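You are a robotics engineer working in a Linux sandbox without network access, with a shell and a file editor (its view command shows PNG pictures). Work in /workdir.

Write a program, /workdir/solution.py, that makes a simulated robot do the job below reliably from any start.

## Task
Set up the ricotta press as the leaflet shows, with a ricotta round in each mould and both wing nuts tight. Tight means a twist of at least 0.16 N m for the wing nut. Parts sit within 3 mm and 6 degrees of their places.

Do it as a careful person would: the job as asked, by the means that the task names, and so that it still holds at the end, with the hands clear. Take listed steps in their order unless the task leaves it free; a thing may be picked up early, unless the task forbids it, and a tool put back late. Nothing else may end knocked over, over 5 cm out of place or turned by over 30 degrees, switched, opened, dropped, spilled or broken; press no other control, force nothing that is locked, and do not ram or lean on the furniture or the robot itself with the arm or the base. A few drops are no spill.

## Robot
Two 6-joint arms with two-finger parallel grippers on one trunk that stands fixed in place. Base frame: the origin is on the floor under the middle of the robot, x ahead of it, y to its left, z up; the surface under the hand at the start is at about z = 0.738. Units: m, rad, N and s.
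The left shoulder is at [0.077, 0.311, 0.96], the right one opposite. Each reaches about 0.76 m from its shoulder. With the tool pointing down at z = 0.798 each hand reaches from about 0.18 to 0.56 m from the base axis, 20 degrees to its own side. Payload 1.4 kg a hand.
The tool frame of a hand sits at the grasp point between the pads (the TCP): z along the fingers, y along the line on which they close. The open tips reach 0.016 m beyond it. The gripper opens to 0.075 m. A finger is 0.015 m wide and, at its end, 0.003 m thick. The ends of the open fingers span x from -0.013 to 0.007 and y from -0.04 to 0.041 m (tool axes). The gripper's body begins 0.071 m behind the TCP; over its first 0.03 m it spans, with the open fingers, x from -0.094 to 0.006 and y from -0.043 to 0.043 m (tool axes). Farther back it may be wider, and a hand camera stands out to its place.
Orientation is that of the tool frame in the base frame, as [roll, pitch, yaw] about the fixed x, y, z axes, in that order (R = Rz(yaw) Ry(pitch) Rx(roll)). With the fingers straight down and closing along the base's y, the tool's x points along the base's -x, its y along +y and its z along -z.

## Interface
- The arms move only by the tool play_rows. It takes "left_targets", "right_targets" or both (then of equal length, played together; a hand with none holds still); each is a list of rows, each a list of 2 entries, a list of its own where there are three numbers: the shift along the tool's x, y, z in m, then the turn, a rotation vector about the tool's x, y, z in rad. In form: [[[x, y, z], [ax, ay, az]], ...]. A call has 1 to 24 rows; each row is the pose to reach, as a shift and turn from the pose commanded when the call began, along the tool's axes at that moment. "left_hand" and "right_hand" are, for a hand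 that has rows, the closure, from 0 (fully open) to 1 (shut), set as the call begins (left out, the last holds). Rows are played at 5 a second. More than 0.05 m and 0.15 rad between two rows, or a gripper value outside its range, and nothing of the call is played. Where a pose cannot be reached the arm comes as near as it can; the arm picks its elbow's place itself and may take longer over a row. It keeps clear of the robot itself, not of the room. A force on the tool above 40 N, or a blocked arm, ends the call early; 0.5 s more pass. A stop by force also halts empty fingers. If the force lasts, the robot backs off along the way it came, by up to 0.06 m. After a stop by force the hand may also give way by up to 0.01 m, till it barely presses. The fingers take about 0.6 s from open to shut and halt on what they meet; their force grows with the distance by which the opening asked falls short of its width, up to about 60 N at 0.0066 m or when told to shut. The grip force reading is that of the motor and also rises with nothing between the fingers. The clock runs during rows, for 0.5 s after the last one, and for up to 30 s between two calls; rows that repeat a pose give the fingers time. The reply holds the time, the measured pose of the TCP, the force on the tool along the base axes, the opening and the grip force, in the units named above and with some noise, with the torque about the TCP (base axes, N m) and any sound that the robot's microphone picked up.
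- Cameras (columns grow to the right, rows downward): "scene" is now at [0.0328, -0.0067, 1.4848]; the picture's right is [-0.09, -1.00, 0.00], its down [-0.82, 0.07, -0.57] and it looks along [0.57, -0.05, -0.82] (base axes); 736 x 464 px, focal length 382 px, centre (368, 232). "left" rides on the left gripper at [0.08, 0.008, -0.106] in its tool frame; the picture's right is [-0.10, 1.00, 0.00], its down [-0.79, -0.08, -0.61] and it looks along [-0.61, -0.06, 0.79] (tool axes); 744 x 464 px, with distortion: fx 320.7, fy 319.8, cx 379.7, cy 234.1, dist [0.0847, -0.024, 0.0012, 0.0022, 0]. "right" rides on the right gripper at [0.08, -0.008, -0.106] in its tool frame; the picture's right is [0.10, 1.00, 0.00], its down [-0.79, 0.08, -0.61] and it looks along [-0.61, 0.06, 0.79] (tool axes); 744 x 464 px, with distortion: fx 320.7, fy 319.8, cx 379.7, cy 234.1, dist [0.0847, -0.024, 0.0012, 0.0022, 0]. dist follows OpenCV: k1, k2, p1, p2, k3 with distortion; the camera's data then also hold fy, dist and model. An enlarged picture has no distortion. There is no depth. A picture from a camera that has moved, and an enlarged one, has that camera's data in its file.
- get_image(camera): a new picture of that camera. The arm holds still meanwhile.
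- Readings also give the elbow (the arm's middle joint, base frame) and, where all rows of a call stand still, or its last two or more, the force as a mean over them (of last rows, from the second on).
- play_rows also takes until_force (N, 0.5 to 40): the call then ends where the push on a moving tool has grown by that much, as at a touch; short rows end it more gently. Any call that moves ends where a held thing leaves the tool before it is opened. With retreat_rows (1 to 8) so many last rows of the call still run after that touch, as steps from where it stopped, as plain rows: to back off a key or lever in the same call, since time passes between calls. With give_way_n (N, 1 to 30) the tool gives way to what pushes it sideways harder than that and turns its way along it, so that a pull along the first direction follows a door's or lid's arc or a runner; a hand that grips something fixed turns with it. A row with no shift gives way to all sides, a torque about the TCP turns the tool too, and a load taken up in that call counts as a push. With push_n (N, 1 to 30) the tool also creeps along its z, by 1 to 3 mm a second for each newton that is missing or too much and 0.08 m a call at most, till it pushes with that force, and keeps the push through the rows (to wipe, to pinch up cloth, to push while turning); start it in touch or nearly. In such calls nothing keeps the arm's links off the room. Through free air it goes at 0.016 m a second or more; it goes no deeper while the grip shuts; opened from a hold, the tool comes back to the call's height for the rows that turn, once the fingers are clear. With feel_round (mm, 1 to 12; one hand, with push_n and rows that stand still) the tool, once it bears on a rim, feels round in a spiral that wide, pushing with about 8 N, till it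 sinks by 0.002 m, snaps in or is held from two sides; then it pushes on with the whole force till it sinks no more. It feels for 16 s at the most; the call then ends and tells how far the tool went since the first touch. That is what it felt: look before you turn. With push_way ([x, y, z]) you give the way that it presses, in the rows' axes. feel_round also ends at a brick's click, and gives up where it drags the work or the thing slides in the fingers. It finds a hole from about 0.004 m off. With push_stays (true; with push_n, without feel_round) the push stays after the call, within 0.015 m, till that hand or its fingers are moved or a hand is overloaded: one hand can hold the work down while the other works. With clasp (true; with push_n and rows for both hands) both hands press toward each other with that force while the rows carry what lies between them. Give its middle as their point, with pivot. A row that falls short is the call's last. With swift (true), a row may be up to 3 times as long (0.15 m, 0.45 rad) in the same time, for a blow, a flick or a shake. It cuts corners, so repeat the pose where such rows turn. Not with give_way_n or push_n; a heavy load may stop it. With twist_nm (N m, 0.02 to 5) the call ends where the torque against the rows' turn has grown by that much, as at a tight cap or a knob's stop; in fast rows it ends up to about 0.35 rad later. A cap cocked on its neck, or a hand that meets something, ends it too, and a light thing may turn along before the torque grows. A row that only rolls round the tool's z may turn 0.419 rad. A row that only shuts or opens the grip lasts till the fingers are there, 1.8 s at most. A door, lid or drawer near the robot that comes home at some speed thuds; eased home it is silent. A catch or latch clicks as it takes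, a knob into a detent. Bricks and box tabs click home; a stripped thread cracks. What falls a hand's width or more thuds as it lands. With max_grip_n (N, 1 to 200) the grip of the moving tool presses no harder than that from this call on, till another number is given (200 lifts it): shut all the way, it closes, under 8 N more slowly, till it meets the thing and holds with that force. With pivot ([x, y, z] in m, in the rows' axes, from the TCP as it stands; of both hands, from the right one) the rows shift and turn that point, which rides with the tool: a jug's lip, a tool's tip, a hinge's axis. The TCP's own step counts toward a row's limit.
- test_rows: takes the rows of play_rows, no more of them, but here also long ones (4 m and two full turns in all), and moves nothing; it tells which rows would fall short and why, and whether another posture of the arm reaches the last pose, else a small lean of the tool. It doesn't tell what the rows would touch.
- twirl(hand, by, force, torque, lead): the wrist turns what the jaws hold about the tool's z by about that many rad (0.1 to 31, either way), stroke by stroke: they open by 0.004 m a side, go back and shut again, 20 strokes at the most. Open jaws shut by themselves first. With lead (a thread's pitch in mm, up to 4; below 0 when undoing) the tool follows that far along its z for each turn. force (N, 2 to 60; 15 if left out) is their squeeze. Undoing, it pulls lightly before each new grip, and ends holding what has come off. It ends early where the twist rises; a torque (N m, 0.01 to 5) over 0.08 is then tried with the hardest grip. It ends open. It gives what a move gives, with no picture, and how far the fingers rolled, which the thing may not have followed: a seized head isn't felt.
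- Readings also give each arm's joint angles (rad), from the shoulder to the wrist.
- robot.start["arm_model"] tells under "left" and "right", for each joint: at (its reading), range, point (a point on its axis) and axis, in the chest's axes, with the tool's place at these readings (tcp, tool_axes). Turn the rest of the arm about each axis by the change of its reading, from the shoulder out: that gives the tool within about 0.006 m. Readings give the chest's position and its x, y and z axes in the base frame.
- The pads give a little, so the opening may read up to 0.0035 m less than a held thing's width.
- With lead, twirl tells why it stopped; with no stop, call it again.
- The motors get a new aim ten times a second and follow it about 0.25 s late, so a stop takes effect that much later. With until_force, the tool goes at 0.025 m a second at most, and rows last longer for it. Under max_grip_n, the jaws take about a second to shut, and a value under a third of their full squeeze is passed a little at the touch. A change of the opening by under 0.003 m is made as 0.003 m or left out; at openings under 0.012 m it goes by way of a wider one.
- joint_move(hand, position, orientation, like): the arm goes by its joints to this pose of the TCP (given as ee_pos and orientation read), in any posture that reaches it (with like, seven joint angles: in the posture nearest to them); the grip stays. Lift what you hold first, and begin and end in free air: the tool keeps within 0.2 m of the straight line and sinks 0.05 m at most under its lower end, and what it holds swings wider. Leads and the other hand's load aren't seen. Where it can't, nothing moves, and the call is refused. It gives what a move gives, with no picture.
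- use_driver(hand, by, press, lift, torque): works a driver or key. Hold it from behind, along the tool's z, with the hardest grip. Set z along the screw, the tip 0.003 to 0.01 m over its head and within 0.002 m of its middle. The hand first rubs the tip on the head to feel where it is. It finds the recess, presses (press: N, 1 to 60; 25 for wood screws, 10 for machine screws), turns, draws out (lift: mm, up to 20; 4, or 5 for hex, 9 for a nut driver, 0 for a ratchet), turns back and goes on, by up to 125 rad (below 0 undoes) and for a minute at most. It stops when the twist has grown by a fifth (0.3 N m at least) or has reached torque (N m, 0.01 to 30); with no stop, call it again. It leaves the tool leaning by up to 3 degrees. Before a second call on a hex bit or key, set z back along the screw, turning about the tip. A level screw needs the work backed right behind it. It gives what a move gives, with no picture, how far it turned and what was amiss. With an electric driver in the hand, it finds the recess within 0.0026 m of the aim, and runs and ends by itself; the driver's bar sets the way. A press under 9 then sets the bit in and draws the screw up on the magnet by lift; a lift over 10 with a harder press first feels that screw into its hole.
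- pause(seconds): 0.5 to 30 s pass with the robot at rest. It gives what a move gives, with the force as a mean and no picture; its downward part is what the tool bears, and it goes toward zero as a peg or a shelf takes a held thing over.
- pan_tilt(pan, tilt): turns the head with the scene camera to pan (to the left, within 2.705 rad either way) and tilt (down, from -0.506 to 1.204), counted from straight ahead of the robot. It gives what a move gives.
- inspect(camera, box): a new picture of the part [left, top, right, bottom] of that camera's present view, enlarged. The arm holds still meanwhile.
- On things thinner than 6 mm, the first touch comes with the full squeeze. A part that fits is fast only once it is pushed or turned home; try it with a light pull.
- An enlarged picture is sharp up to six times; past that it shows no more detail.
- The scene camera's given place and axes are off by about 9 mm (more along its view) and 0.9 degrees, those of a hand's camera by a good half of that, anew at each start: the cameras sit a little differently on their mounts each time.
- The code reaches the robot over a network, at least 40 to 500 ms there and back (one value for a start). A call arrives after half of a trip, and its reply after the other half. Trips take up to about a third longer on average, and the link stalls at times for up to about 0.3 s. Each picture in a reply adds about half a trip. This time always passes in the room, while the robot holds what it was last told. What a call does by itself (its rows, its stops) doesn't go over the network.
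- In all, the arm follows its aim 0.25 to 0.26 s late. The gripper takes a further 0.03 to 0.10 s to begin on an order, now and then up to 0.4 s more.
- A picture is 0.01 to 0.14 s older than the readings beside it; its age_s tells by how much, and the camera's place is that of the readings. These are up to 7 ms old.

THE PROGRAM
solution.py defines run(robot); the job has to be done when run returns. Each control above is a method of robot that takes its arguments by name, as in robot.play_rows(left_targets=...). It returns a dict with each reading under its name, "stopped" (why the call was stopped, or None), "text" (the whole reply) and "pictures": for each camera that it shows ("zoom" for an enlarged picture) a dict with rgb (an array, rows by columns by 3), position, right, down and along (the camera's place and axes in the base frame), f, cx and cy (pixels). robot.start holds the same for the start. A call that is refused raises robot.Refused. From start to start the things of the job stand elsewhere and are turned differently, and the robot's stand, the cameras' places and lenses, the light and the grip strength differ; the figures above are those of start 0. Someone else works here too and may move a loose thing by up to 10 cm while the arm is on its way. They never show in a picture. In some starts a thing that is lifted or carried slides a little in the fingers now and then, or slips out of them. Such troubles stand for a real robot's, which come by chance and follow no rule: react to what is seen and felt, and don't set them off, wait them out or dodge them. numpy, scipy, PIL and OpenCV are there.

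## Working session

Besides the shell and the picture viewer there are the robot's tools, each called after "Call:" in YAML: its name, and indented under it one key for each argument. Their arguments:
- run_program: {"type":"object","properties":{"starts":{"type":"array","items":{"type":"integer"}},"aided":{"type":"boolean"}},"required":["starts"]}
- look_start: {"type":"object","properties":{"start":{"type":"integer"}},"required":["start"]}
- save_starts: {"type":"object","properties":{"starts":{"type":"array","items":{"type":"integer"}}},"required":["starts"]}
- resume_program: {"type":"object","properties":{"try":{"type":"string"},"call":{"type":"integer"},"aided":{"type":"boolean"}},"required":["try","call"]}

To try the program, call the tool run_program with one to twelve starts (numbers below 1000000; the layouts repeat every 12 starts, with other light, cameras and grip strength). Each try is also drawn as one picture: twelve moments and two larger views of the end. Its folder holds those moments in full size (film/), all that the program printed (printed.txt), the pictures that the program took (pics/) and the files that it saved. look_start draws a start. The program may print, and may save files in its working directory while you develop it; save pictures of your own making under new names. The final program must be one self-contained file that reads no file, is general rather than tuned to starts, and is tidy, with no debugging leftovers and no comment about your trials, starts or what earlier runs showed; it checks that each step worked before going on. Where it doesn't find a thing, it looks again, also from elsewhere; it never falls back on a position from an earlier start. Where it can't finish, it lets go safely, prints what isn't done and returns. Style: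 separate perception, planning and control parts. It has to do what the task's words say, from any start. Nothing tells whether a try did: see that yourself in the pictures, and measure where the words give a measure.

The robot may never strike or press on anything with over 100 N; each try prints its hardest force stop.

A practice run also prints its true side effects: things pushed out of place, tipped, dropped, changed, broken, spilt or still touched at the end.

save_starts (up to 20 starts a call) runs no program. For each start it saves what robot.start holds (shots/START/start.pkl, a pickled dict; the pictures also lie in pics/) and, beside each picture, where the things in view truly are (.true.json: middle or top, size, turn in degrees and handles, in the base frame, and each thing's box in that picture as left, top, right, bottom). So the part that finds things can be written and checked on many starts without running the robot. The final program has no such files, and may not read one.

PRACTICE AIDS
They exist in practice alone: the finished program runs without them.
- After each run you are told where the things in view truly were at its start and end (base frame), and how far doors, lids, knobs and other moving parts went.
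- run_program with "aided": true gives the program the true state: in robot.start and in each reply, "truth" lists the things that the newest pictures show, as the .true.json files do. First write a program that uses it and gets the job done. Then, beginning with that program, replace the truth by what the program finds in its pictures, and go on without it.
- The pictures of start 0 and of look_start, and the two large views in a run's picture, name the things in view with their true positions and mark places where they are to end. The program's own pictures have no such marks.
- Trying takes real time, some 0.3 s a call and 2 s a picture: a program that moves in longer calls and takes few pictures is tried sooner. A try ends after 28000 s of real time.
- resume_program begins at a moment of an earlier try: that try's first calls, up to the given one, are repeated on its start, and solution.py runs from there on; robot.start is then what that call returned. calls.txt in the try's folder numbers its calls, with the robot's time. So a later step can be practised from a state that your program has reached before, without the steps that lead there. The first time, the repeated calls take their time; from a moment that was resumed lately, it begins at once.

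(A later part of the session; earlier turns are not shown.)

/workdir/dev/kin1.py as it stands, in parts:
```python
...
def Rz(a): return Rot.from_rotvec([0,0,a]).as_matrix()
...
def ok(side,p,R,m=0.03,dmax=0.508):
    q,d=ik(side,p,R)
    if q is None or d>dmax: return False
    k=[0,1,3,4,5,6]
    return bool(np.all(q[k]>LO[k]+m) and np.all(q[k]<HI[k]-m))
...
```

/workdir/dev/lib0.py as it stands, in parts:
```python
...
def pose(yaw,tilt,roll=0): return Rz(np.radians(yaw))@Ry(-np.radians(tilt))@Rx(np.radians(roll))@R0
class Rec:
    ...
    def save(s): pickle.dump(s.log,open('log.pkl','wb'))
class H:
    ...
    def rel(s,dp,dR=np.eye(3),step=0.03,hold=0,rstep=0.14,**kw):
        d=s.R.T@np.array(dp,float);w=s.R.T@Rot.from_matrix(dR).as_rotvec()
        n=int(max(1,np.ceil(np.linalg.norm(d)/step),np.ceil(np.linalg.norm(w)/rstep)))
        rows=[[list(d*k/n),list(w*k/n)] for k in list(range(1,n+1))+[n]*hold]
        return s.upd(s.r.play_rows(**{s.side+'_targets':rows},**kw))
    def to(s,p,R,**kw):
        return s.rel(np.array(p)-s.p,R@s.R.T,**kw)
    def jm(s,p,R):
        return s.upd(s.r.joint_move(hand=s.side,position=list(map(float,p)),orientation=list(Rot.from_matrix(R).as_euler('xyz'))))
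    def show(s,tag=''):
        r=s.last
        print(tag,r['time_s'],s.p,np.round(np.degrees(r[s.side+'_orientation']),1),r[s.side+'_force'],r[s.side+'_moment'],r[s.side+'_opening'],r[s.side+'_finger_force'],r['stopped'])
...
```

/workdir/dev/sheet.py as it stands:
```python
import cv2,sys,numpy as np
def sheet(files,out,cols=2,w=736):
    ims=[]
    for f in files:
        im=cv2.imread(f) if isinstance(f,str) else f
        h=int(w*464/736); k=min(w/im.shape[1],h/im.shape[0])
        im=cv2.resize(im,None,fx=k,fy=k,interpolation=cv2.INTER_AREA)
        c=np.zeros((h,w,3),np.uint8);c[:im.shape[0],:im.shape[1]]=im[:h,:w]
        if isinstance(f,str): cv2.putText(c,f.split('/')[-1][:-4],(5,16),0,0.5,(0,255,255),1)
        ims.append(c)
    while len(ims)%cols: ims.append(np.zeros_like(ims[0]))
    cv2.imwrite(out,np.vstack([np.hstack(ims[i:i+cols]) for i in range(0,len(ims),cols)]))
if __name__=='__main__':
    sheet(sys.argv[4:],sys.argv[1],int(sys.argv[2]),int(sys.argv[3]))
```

View /tmp/a.png

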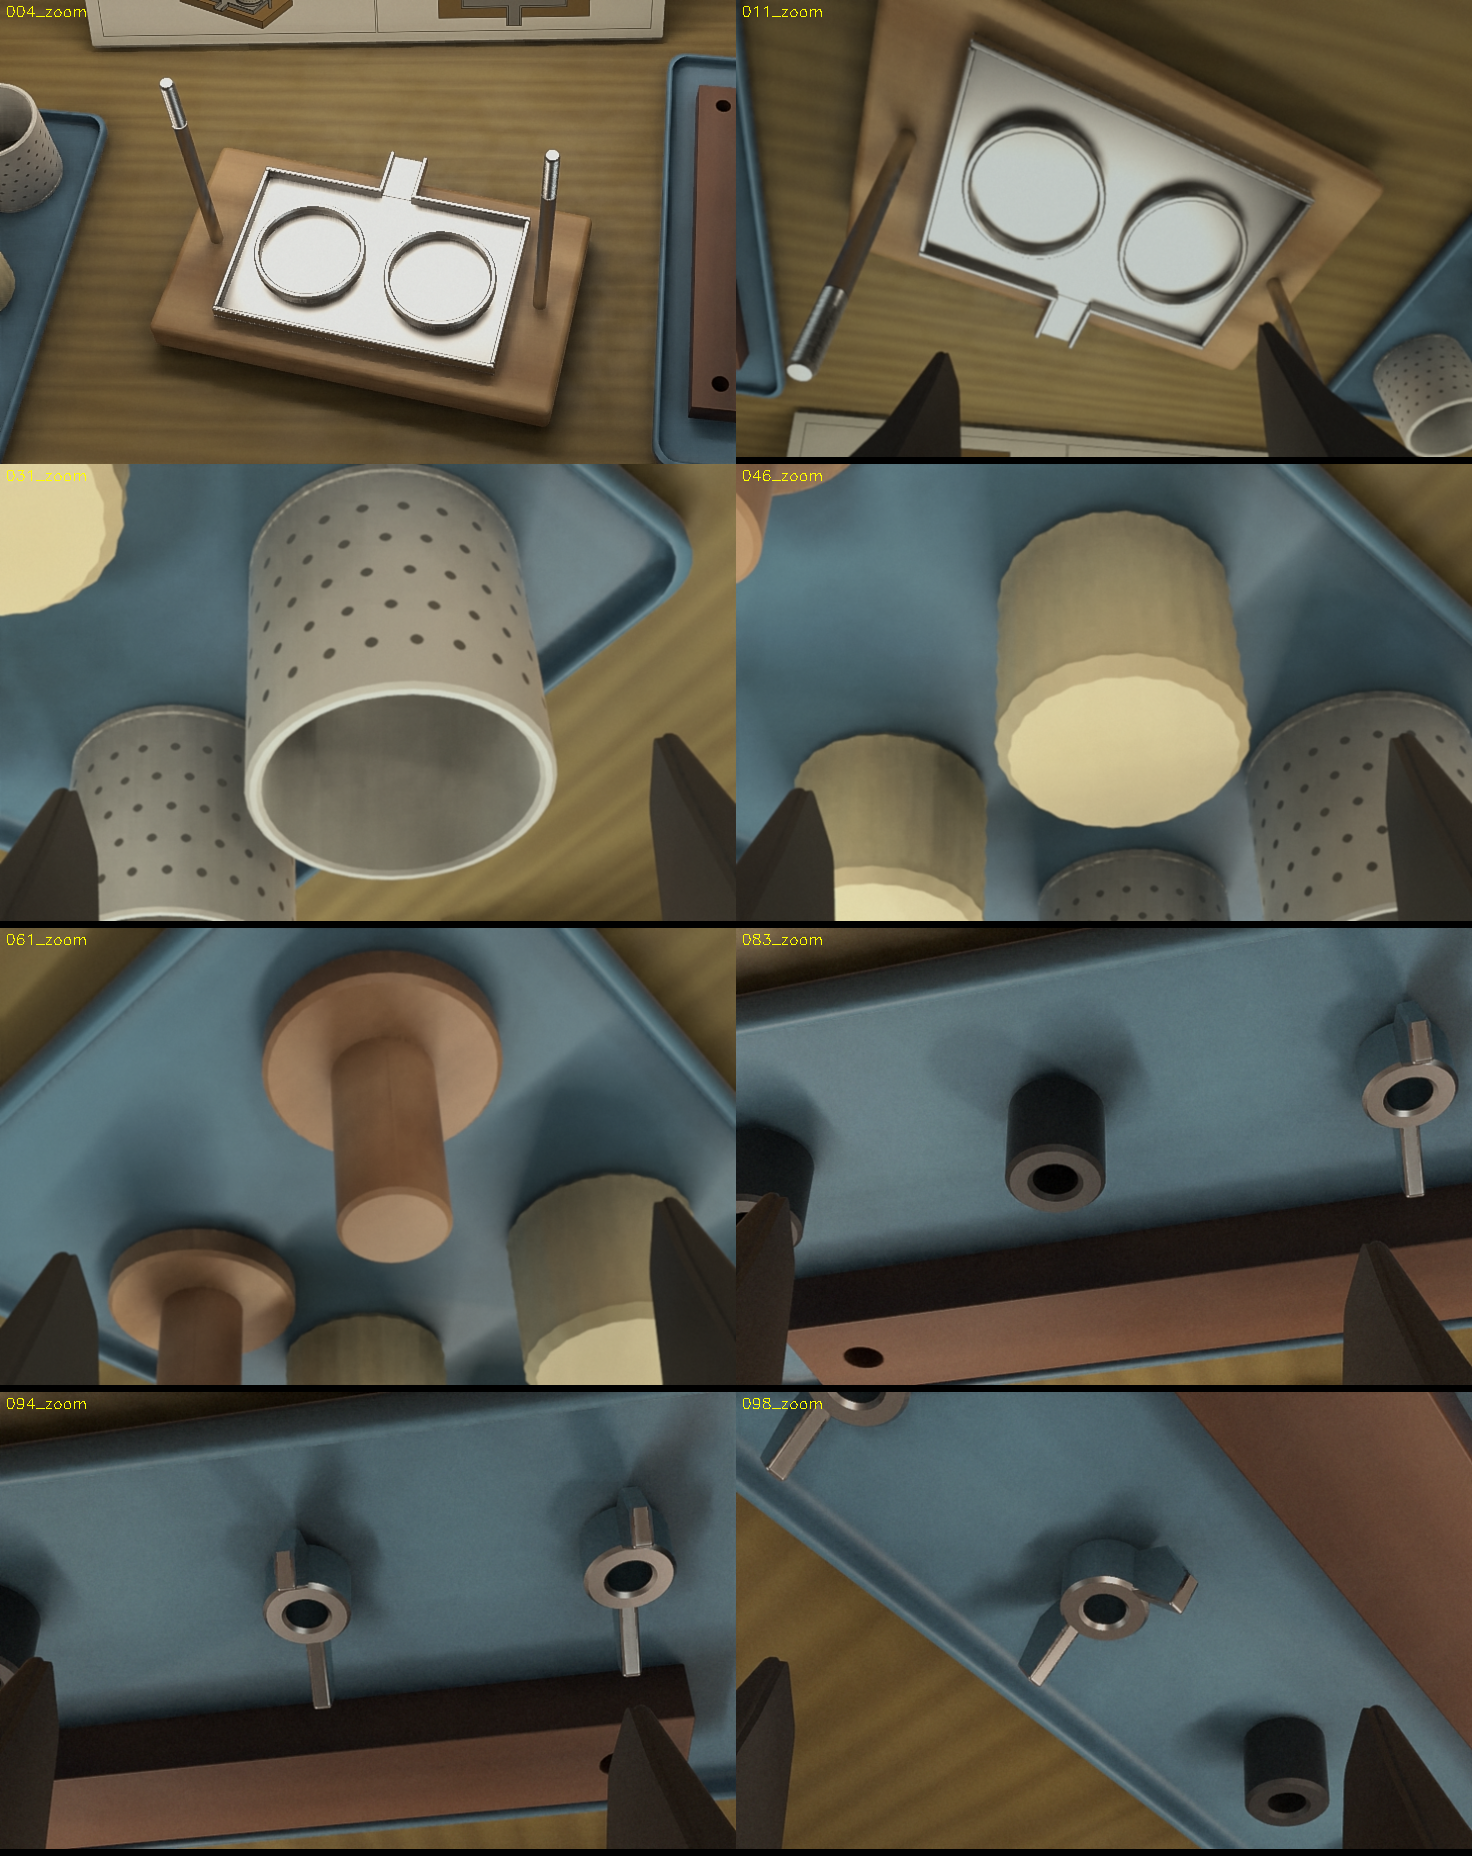

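```bash
cd /workdir; cat > solution.py <<'EOF'
import sys; sys.path.insert(0,'/workdir/dev')
from lib0 import *
def run(robot):
    robot=Rec(robot)
    try: main(robot)
    finally: robot.save()
def main(robot):
    L=H(robot,'left');R=H(robot,'right')
    L.jm([0.22,0.5,1.0],pose(0,0))
    r=robot.get_image(camera='scene');P=r['pictures']['scene']
    def box(c,half):
        d=np.array(c)-P['position'];z=d@P['along']
        u=P['cx']+P['f']*(d@P['right'])/z;v=P['cy']+P['f']*(d@P['down'])/z;h=P['f']*half/z
        return [float(u-h),float(v-h*.63),float(u+h),float(v+h*.63)]
    # views along tool y and along tool x
    for p,Rt in (([0.42,-0.08,1.03],None),([0.42,-0.08,1.03],1)):
        p=np.array(p);v=p-P['position'];v/=np.linalg.norm(v)
        best=None
        for a in np.arange(0,360,5):
            e1=np.cross(v,[0,0,1]);e1/=np.linalg.norm(e1);e2=np.cross(v,e1)
            z=np.cos(np.radians(a))*e1+np.sin(np.radians(a))*e2
            for sg in (1,-1):
                M=np.column_stack([np.cross(sg*v,z),sg*v,z]) if Rt is None else np.column_stack([sg*v,np.cross(z,sg*v),z])
                if ok('right',p,M,0.1) and z[2]<0.3 and z[1]>0.3:
                    c=abs(z[1]-1)
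                    if best is None or c<best[0]: best=(c,M)
        if best is None: print('none');continue
        R.jm(p,best[1]);R.show()
        robot.inspect(camera='scene',box=box(p+best[1]@[0,0,-.09],0.26))
        R.rel([0,0,0],right_hand=0.7,hold=3)
        robot.inspect(camera='scene',box=box(p+best[1]@[0,0,-.09],0.26))
        R.rel([0,0,0],right_hand=0.0,hold=3)
EOF
```

```text
(no output)
```

Call:
run_program:
  starts: [3]

```text
start 3: the program ran to its end; ended at 15 s after 12 calls; force stops 0; side effects: none; picture: runs/006_start3/film.png
truly, at the start (base frame, m): press base middle [0.453, 0.01, 0.836], turned 71.0 degrees; cheese mould middle [0.581, 0.341, 0.778], turned -103.0 degrees; ricotta round middle [0.491, 0.362, 0.77], turned -103.0 degrees; wooden follower middle [0.401, 0.382, 0.773], turned -103.0 degrees; rod spacer middle [0.474, -0.283, 0.757], turned -102.0 degrees; cheese mould middle [0.562, 0.254, 0.778], turned -103.0 degrees; ricotta round middle [0.471, 0.274, 0.77], turned -103.0 degrees; wooden follower middle [0.381, 0.295, 0.773], turned -103.0 degrees; rod spacer middle [0.542, -0.298, 0.757], turned -102.0 degrees; pressing bar middle [0.451, -0.214, 0.755], turned -12.0 degrees; wing nut middle [0.401, -0.267, 0.758], turned -102.0 degrees; wing nut middle [0.334, -0.252, 0.758], turned -102.0 degrees; press bar tray middle [0.444, -0.247, 0.748], turned -102.0 degrees; curd tray middle [0.481, 0.318, 0.748], turned -103.0 degrees
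truly, at the end (base frame, m): press base middle [0.453, 0.01, 0.836], turned 71.0 degrees; cheese mould middle [0.581, 0.341, 0.778], turned -103.0 degrees; ricotta round middle [0.491, 0.362, 0.77], turned -103.0 degrees; wooden follower middle [0.401, 0.382, 0.773], turned -103.0 degrees; rod spacer middle [0.474, -0.283, 0.757], turned -102.0 degrees; cheese mould middle [0.562, 0.254, 0.778], turned -103.0 degrees; ricotta round middle [0.471, 0.274, 0.77], turned -103.0 degrees; wooden follower middle [0.381, 0.295, 0.773], turned -103.0 degrees; rod spacer middle [0.542, -0.298, 0.757], turned -102.0 degrees; pressing bar middle [0.451, -0.214, 0.755], turned -12.0 degrees; wing nut middle [0.401, -0.267, 0.758], turned -102.0 degrees; wing nut middle [0.334, -0.252, 0.758], turned -102.0 degrees; press bar tray middle [0.444, -0.247, 0.748], turned -102.0 degrees; leaflet middle [0.749, -0.01, 0.875], turned -95.0 degrees; curd tray middle [0.481, 0.318, 0.748], turned -103.0 degrees
 3.0 [ 0.423  -0.0795  1.0307] [  98.8   40.7 -178. ] [3.0, 1.2, 0.1] [-0.01, -0.01, -0.07] 0.075 0.1 None
 9.3 [ 0.4223 -0.0806  1.0289] [-100.2   48.9  -10.6] [1.0, 0.3, -1.3] [0.0, 0.0, 0.04] 0.075 0.1 None
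```

```bash
cd /workdir; cat > /tmp/g.py <<'EOF'
import sys,glob,pickle,cv2; sys.path.insert(0,'/workdir/dev')
from lib0 import *
from sheet import sheet
log=pickle.load(open(sorted(glob.glob('runs/*'))[-1]+'/log.pkl','rb'))
ims=[];k=0
for n,kw,r in log:
    if 'right_ee_pos' in r: p=np.array(r['right_ee_pos']);R=Rot.from_euler('xyz',r['right_orientation']).as_matrix()
    if n=='inspect':
        P=r['pictures']['zoom'];im=P['rgb'][:,:,::-1].copy()
        im=(255*(im/255.)**0.6).astype(np.uint8)
        def pr(x):
            d=p+R@np.array(x)-P['position'];z=d@P['along']
            return (int(P['cx']+P['f']*(d@P['right'])/z),int(P['cy']+P['f']*(d@P['down'])/z))
        side=abs(R[:,1]@P['along'])>0.7
        for a in np.arange(-0.12,0.141,0.02):
            for z in np.arange(-0.24,0.021,0.02):
                c=(0,0,255) if abs(a)<1e-6 or abs(z)<1e-6 else (0,255,255) if round(a*100)%10==0 or round(z*100)%10==0 else (0,255,0)
                cv2.circle(im,pr([a,0,z] if side else [0,a,z]),1,c,-1)
        cv2.circle(im,pr([0.08,-0.008,-0.106]),4,(255,0,0),1)
        ims.append(im)
sheet(ims,'/tmp/a.png',2,736)
EOF
python3 /tmp/g.py
```

```text
(no output)
```

View /tmp/a.png

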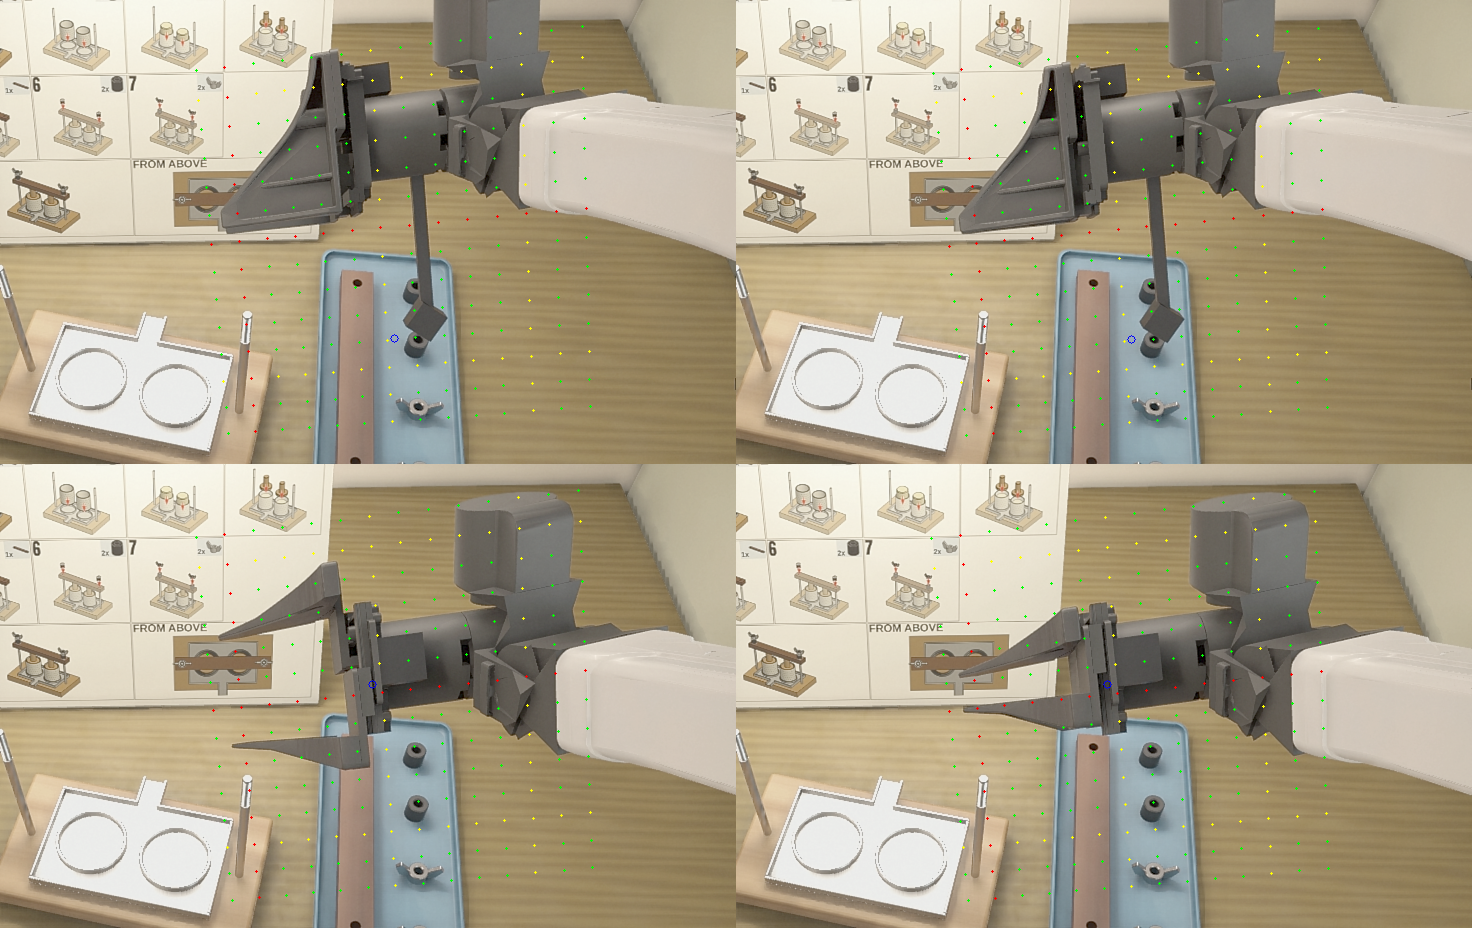

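```bash
cd /workdir; cat > solution.py <<'EOF'
import sys; sys.path.insert(0,'/workdir/dev')
from lib0 import *
def run(robot):
    robot=Rec(robot)
    try: main(robot)
    finally: robot.save()
def base(robot):
    r=robot.get_image(camera='scene')
    b=[t for t in r['truth'] if t['name']=='press base'][0]
    print('   base',b['centre'],b['yaw'],b['tilt'],b['foot_top_z']);return b
def main(robot):
    L=H(robot,'left');R=H(robot,'right')
    b=base(robot);s=b['size'][0]/0.24
    u=np.array([np.cos(np.radians(b['yaw'])),np.sin(np.radians(b['yaw'])),0]);v=np.array([-u[1],u[0],0])
    c=np.array(b['centre'])+0.005*v;top=b['foot_top_z'][1]
    rods=sorted([c+k*0.102*s*u for k in(-1,1)],key=lambda p:p[0])
    rod=rods[0];h=R
    az=np.degrees(np.arctan2(rod[1]+.3,rod[0]-.06))
    h.to([rod[0],rod[1],top+0.04],pose(az,15));h.show()
    h.to([rod[0],rod[1],top-0.05],pose(az,15));h.show()
    robot.get_image(camera='right')
    h.rel([0,0,0],right_hand=1.0,hold=3);h.show('gripped')
    base(robot)
    for i in range(3):
        h.rel([0,0,0.008],hold=2);h.show('lift');base(robot)
    robot.get_image(camera='right')
    for i in range(5):
        h.rel([0.0,-0.02,0],Rz(np.radians(8)),step=0.01,hold=2);h.show('drag');base(robot)
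    for i in range(3):
        h.rel([-0.02,0,0],Rz(np.radians(8)),step=0.01,hold=2);h.show('drag');base(robot)
    h.rel([0,0,-0.024],hold=2);h.show('down');base(robot)
    h.rel([0,0,0],right_hand=0.0,hold=3);h.show('open')
    h.rel([0,0,0.1]);h.show('up');base(robot)
EOF
```

```text
(no output)
```

Call:
run_program:
  starts: [5]
  aided: true

```text
start 5: the program ran to its end; ended at 32 s after 34 calls; force stops 0; side effects: none; picture: runs/007_start5/film.png
truly, at the start (base frame, m): press base middle [0.471, 0.001, 0.816], turned 20.0 degrees; cheese mould middle [0.628, 0.295, 0.765], turned -90.0 degrees; ricotta round middle [0.536, 0.295, 0.757], turned -90.0 degrees; wooden follower middle [0.445, 0.294, 0.76], turned -90.0 degrees; rod spacer middle [0.502, -0.299, 0.746], turned -90.0 degrees; cheese mould middle [0.628, 0.196, 0.765], turned -90.0 degrees; ricotta round middle [0.536, 0.196, 0.757], turned -90.0 degrees; wooden follower middle [0.445, 0.196, 0.76], turned -90.0 degrees; rod spacer middle [0.567, -0.298, 0.746], turned -90.0 degrees; pressing bar middle [0.466, -0.237, 0.744], turned 0.0 degrees; wing nut middle [0.432, -0.299, 0.747], turned -90.0 degrees; wing nut middle [0.367, -0.299, 0.747], turned -90.0 degrees; press bar tray middle [0.467, -0.27, 0.738], turned -90.0 degrees; curd tray middle [0.536, 0.245, 0.738], turned -90.0 degrees
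truly, at the end (base frame, m): press base middle [0.402, -0.083, 0.816], turned 34.0 degrees; cheese mould middle [0.628, 0.295, 0.765], turned -90.0 degrees; ricotta round middle [0.536, 0.295, 0.757], turned -90.0 degrees; wooden follower middle [0.445, 0.294, 0.76], turned -90.0 degrees; rod spacer middle [0.502, -0.299, 0.746], turned -90.0 degrees; cheese mould middle [0.628, 0.196, 0.765], turned -90.0 degrees; ricotta round middle [0.536, 0.196, 0.757], turned -90.0 degrees; wooden follower middle [0.445, 0.196, 0.76], turned -90.0 degrees; pressing bar middle [0.466, -0.237, 0.744], turned 0.0 degrees; wing nut middle [0.432, -0.299, 0.747], turned -90.0 degrees; wing nut middle [0.367, -0.299, 0.747], turned -90.0 degrees; press bar tray middle [0.467, -0.27, 0.738], turned -90.0 degrees; curd tray middle [0.536, 0.245, 0.738], turned -90.0 degrees
 0.381  -0.0245  0.8548] [-180.    15.6 -139.3] [0.0, 1.3, 0.4] [0.0, 0.06, -0.05] 0.0749 0.1 None
gripped 7.4 [ 0.3822 -0.0259  0.8542] [-179.5   15.5 -139.4] [-1.1, -0.3, 1.8] [0.14, 0.13, -0.03] 0.0073 57.7 None
   base [0.47, 0.001, 0.816] 19.0 0 [0.732, 0.9]
lift 8.8 [ 0.3823 -0.026   0.8545] [-179.5   15.5 -139.4] [-0.7, -1.8, -2.0] [0.15, 0.12, -0.04] 0.0073 57.7 None
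   base [0.47, 0.001, 0.816] 19.0 0 [0.732, 0.9]
lift 10.3 [ 0.3813 -0.0262  0.8556] [-179.9   15.  -139.5] [-1.0, -1.7, -4.9] [0.15, 0.05, -0.05] 0.0073 58.8 None
   base [0.469, 0.001, 0.817] 19.0 0 [0.732, 0.901]
lift 11.8 [ 0.3806 -0.0267  0.8588] [ 179.9   14.5 -139.5] [0.2, -1.0, -6.4] [0.17, 0.05, -0.04] 0.0073 57.8 None
   base [0.467, 0.001, 0.818] 19.0 1 [0.732, 0.904]
drag 13.9 [ 0.3822 -0.0435  0.8555] [ 179.8   14.3 -131.8] [3.6, 3.2, -6.1] [0.21, 0.02, -0.07] 0.0073 57.6 None
   base [0.467, -0.009, 0.816] 24.0 0 [0.732, 0.9]
drag 15.7 [ 0.3832 -0.0629  0.8553] [ 179.8   14.4 -123.5] [3.8, 2.7, -6.2] [0.14, 0.03, 0.0] 0.0073 58.4 None
   base [0.465, -0.021, 0.816] 29.0 0 [0.732, 0.901]
drag 17.3 [ 0.3824 -0.0836  0.8564] [ 179.8   14.4 -115.3] [3.5, 2.3, -5.8] [0.05, 0.02, -0.06] 0.0073 57.5 None
   base [0.462, -0.035, 0.817] 34.0 0 [0.732, 0.902]
drag 19.0 [ 0.3815 -0.1026  0.8574] [ 179.6   14.3 -107.6] [5.0, 2.9, -6.2] [0.07, 0.0, -0.03] 0.0073 58.3 None
   base [0.458, -0.049, 0.818] 39.0 1 [0.732, 0.903]
drag 20.7 [ 0.379  -0.1235  0.8571] [179.2  14.3 -99.3] [1.9, 1.6, -6.5] [0.08, 0.06, -0.07] 0.0073 58.0 None
   base [0.452, -0.064, 0.817] 43.0 1 [0.732, 0.903]
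drag 22.6 [ 0.3609 -0.1249  0.8586] [179.3  14.7 -91.5] [3.9, 2.6, -5.7] [0.05, 0.08, -0.01] 0.0069 58.6 None
   base [0.438, -0.071, 0.818] 41.0 1 [0.732, 0.904]
drag 24.3 [ 0.3388 -0.1252  0.8586] [178.4  14.7 -84. ] [2.8, 2.9, -6.3] [0.1, 0.16, -0.03] 0.0066 57.9 None
   base [0.42, -0.076, 0.818] 37.0 1 [0.732, 0.904]
drag 26.0 [ 0.3182 -0.1256  0.8578] [178.7  14.4 -75.4] [4.0, 2.2, -7.2] [0.06, 0.25, -0.04] 0.0059 58.3 None
   base [0.403, -0.082, 0.818] 34.0 1 [0.732, 0.903]
down 27.5 [ 0.3171 -0.1264  0.8543] [179.2  14.5 -75.5] [1.4, 0.9, 8.0] [-0.08, 0.13, 0.07] 0.0059 58.2 None
   base [0.402, -0.083, 0.816] 34.0 0 [0.732, 0.9]
open 30.4 [ 0.3166 -0.1263  0.8546] [179.   14.7 -75.6] [-1.1, 0.6, 0.2] [-0.04, -0.07, 0.03] 0.0746 0.0 None
up 31.8 [ 0.3175 -0.1278  0.9416] [179.7  13.6 -75.3] [-1.3, -0.7, -1.9] [-0.02, -0.05, 0.02] 0.0746 0.1 None
   base [0.402, -0.083, 0.816] 34.0 0 [0.732, 0.9]
```

```bash
cd /workdir; cat runs/007*/printed.txt | cut -c1-170
```

```text
   base [0.471, 0.001, 0.816] 20.0 0 [0.732, 0.9]
 3.9 [ 0.3734 -0.0286  0.9416] [ 179.6   15.1 -139.6] [-4.6, -4.4, -1.4] [0.02, 0.0, 0.0] 0.0749 0.0 None
 5.3 [ 0.381  -0.0245  0.8548] [-180.    15.6 -139.3] [0.0, 1.3, 0.4] [0.0, 0.06, -0.05] 0.0749 0.1 None
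gripped 7.4 [ 0.3822 -0.0259  0.8542] [-179.5   15.5 -139.4] [-1.1, -0.3, 1.8] [0.14, 0.13, -0.03] 0.0073 57.7 None
   base [0.47, 0.001, 0.816] 19.0 0 [0.732, 0.9]
lift 8.8 [ 0.3823 -0.026   0.8545] [-179.5   15.5 -139.4] [-0.7, -1.8, -2.0] [0.15, 0.12, -0.04] 0.0073 57.7 None
   base [0.47, 0.001, 0.816] 19.0 0 [0.732, 0.9]
lift 10.3 [ 0.3813 -0.0262  0.8556] [-179.9   15.  -139.5] [-1.0, -1.7, -4.9] [0.15, 0.05, -0.05] 0.0073 58.8 None
   base [0.469, 0.001, 0.817] 19.0 0 [0.732, 0.901]
lift 11.8 [ 0.3806 -0.0267  0.8588] [ 179.9   14.5 -139.5] [0.2, -1.0, -6.4] [0.17, 0.05, -0.04] 0.0073 57.8 None
   base [0.467, 0.001, 0.818] 19.0 1 [0.732, 0.904]
drag 13.9 [ 0.3822 -0.0435  0.8555] [ 179.8   14.3 -131.8] [3.6, 3.2, -6.1] [0.21, 0.02, -0.07] 0.0073 57.6 None
   base [0.467, -0.009, 0.816] 24.0 0 [0.732, 0.9]
drag 15.7 [ 0.3832 -0.0629  0.8553] [ 179.8   14.4 -123.5] [3.8, 2.7, -6.2] [0.14, 0.03, 0.0] 0.0073 58.4 None
   base [0.465, -0.021, 0.816] 29.0 0 [0.732, 0.901]
drag 17.3 [ 0.3824 -0.0836  0.8564] [ 179.8   14.4 -115.3] [3.5, 2.3, -5.8] [0.05, 0.02, -0.06] 0.0073 57.5 None
   base [0.462, -0.035, 0.817] 34.0 0 [0.732, 0.902]
drag 19.0 [ 0.3815 -0.1026  0.8574] [ 179.6   14.3 -107.6] [5.0, 2.9, -6.2] [0.07, 0.0, -0.03] 0.0073 58.3 None
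   base [0.458, -0.049, 0.818] 39.0 1 [0.732, 0.903]
drag 20.7 [ 0.379  -0.1235  0.8571] [179.2  14.3 -99.3] [1.9, 1.6, -6.5] [0.08, 0.06, -0.07] 0.0073 58.0 None
   base [0.452, -0.064, 0.817] 43.0 1 [0.732, 0.903]
drag 22.6 [ 0.3609 -0.1249  0.8586] [179.3  14.7 -91.5] [3.9, 2.6, -5.7] [0.05, 0.08, -0.01] 0.0069 58.6 None
   base [0.438, -0.071, 0.818] 41.0 1 [0.732, 0.904]
drag 24.3 [ 0.3388 -0.1252  0.8586] [178.4  14.7 -84. ] [2.8, 2.9, -6.3] [0.1, 0.16, -0.03] 0.0066 57.9 None
   base [0.42, -0.076, 0.818] 37.0 1 [0.732, 0.904]
drag 26.0 [ 0.3182 -0.1256  0.8578] [178.7  14.4 -75.4] [4.0, 2.2, -7.2] [0.06, 0.25, -0.04] 0.0059 58.3 None
   base [0.403, -0.082, 0.818] 34.0 1 [0.732, 0.903]
down 27.5 [ 0.3171 -0.1264  0.8543] [179.2  14.5 -75.5] [1.4, 0.9, 8.0] [-0.08, 0.13, 0.07] 0.0059 58.2 None
   base [0.402, -0.083, 0.816] 34.0 0 [0.732, 0.9]
open 30.4 [ 0.3166 -0.1263  0.8546] [179.   14.7 -75.6] [-1.1, 0.6, 0.2] [-0.04, -0.07, 0.03] 0.0746 0.0 None
up 31.8 [ 0.3175 -0.1278  0.9416] [179.7  13.6 -75.3] [-1.3, -0.7, -1.9] [-0.02, -0.05, 0.02] 0.0746 0.1 None
   base [0.402, -0.083, 0.816] 34.0 0 [0.732, 0.9]
```

```bash
cd /workdir
cd runs/005_start3/pics; python3 - <<'EOF'
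import cv2,numpy as np,sys
sys.path.insert(0,'/workdir/dev')
from sheet import sheet
ims=[(255*(cv2.imread(f)/255.)**0.6).astype(np.uint8) for f in ['066_zoom.png','070_zoom.png','073_zoom.png','113_zoom.png']]
print(ims[0].shape)
sheet(ims,'/tmp/a.png',2,744)
EOF
cat 066_zoom.json
```

```text
(462, 744, 3)
{"position": [0.1404, 0.509, 1.1033], "right": [0.1049, 0.9945, -0.0047], "down": [0.789, -0.0804, 0.6092], "along": [0.6055, -0.0677, -0.793], "f": 744.2, "cx": 372.4, "cy": 217.6, "age_s": 0.044}
```

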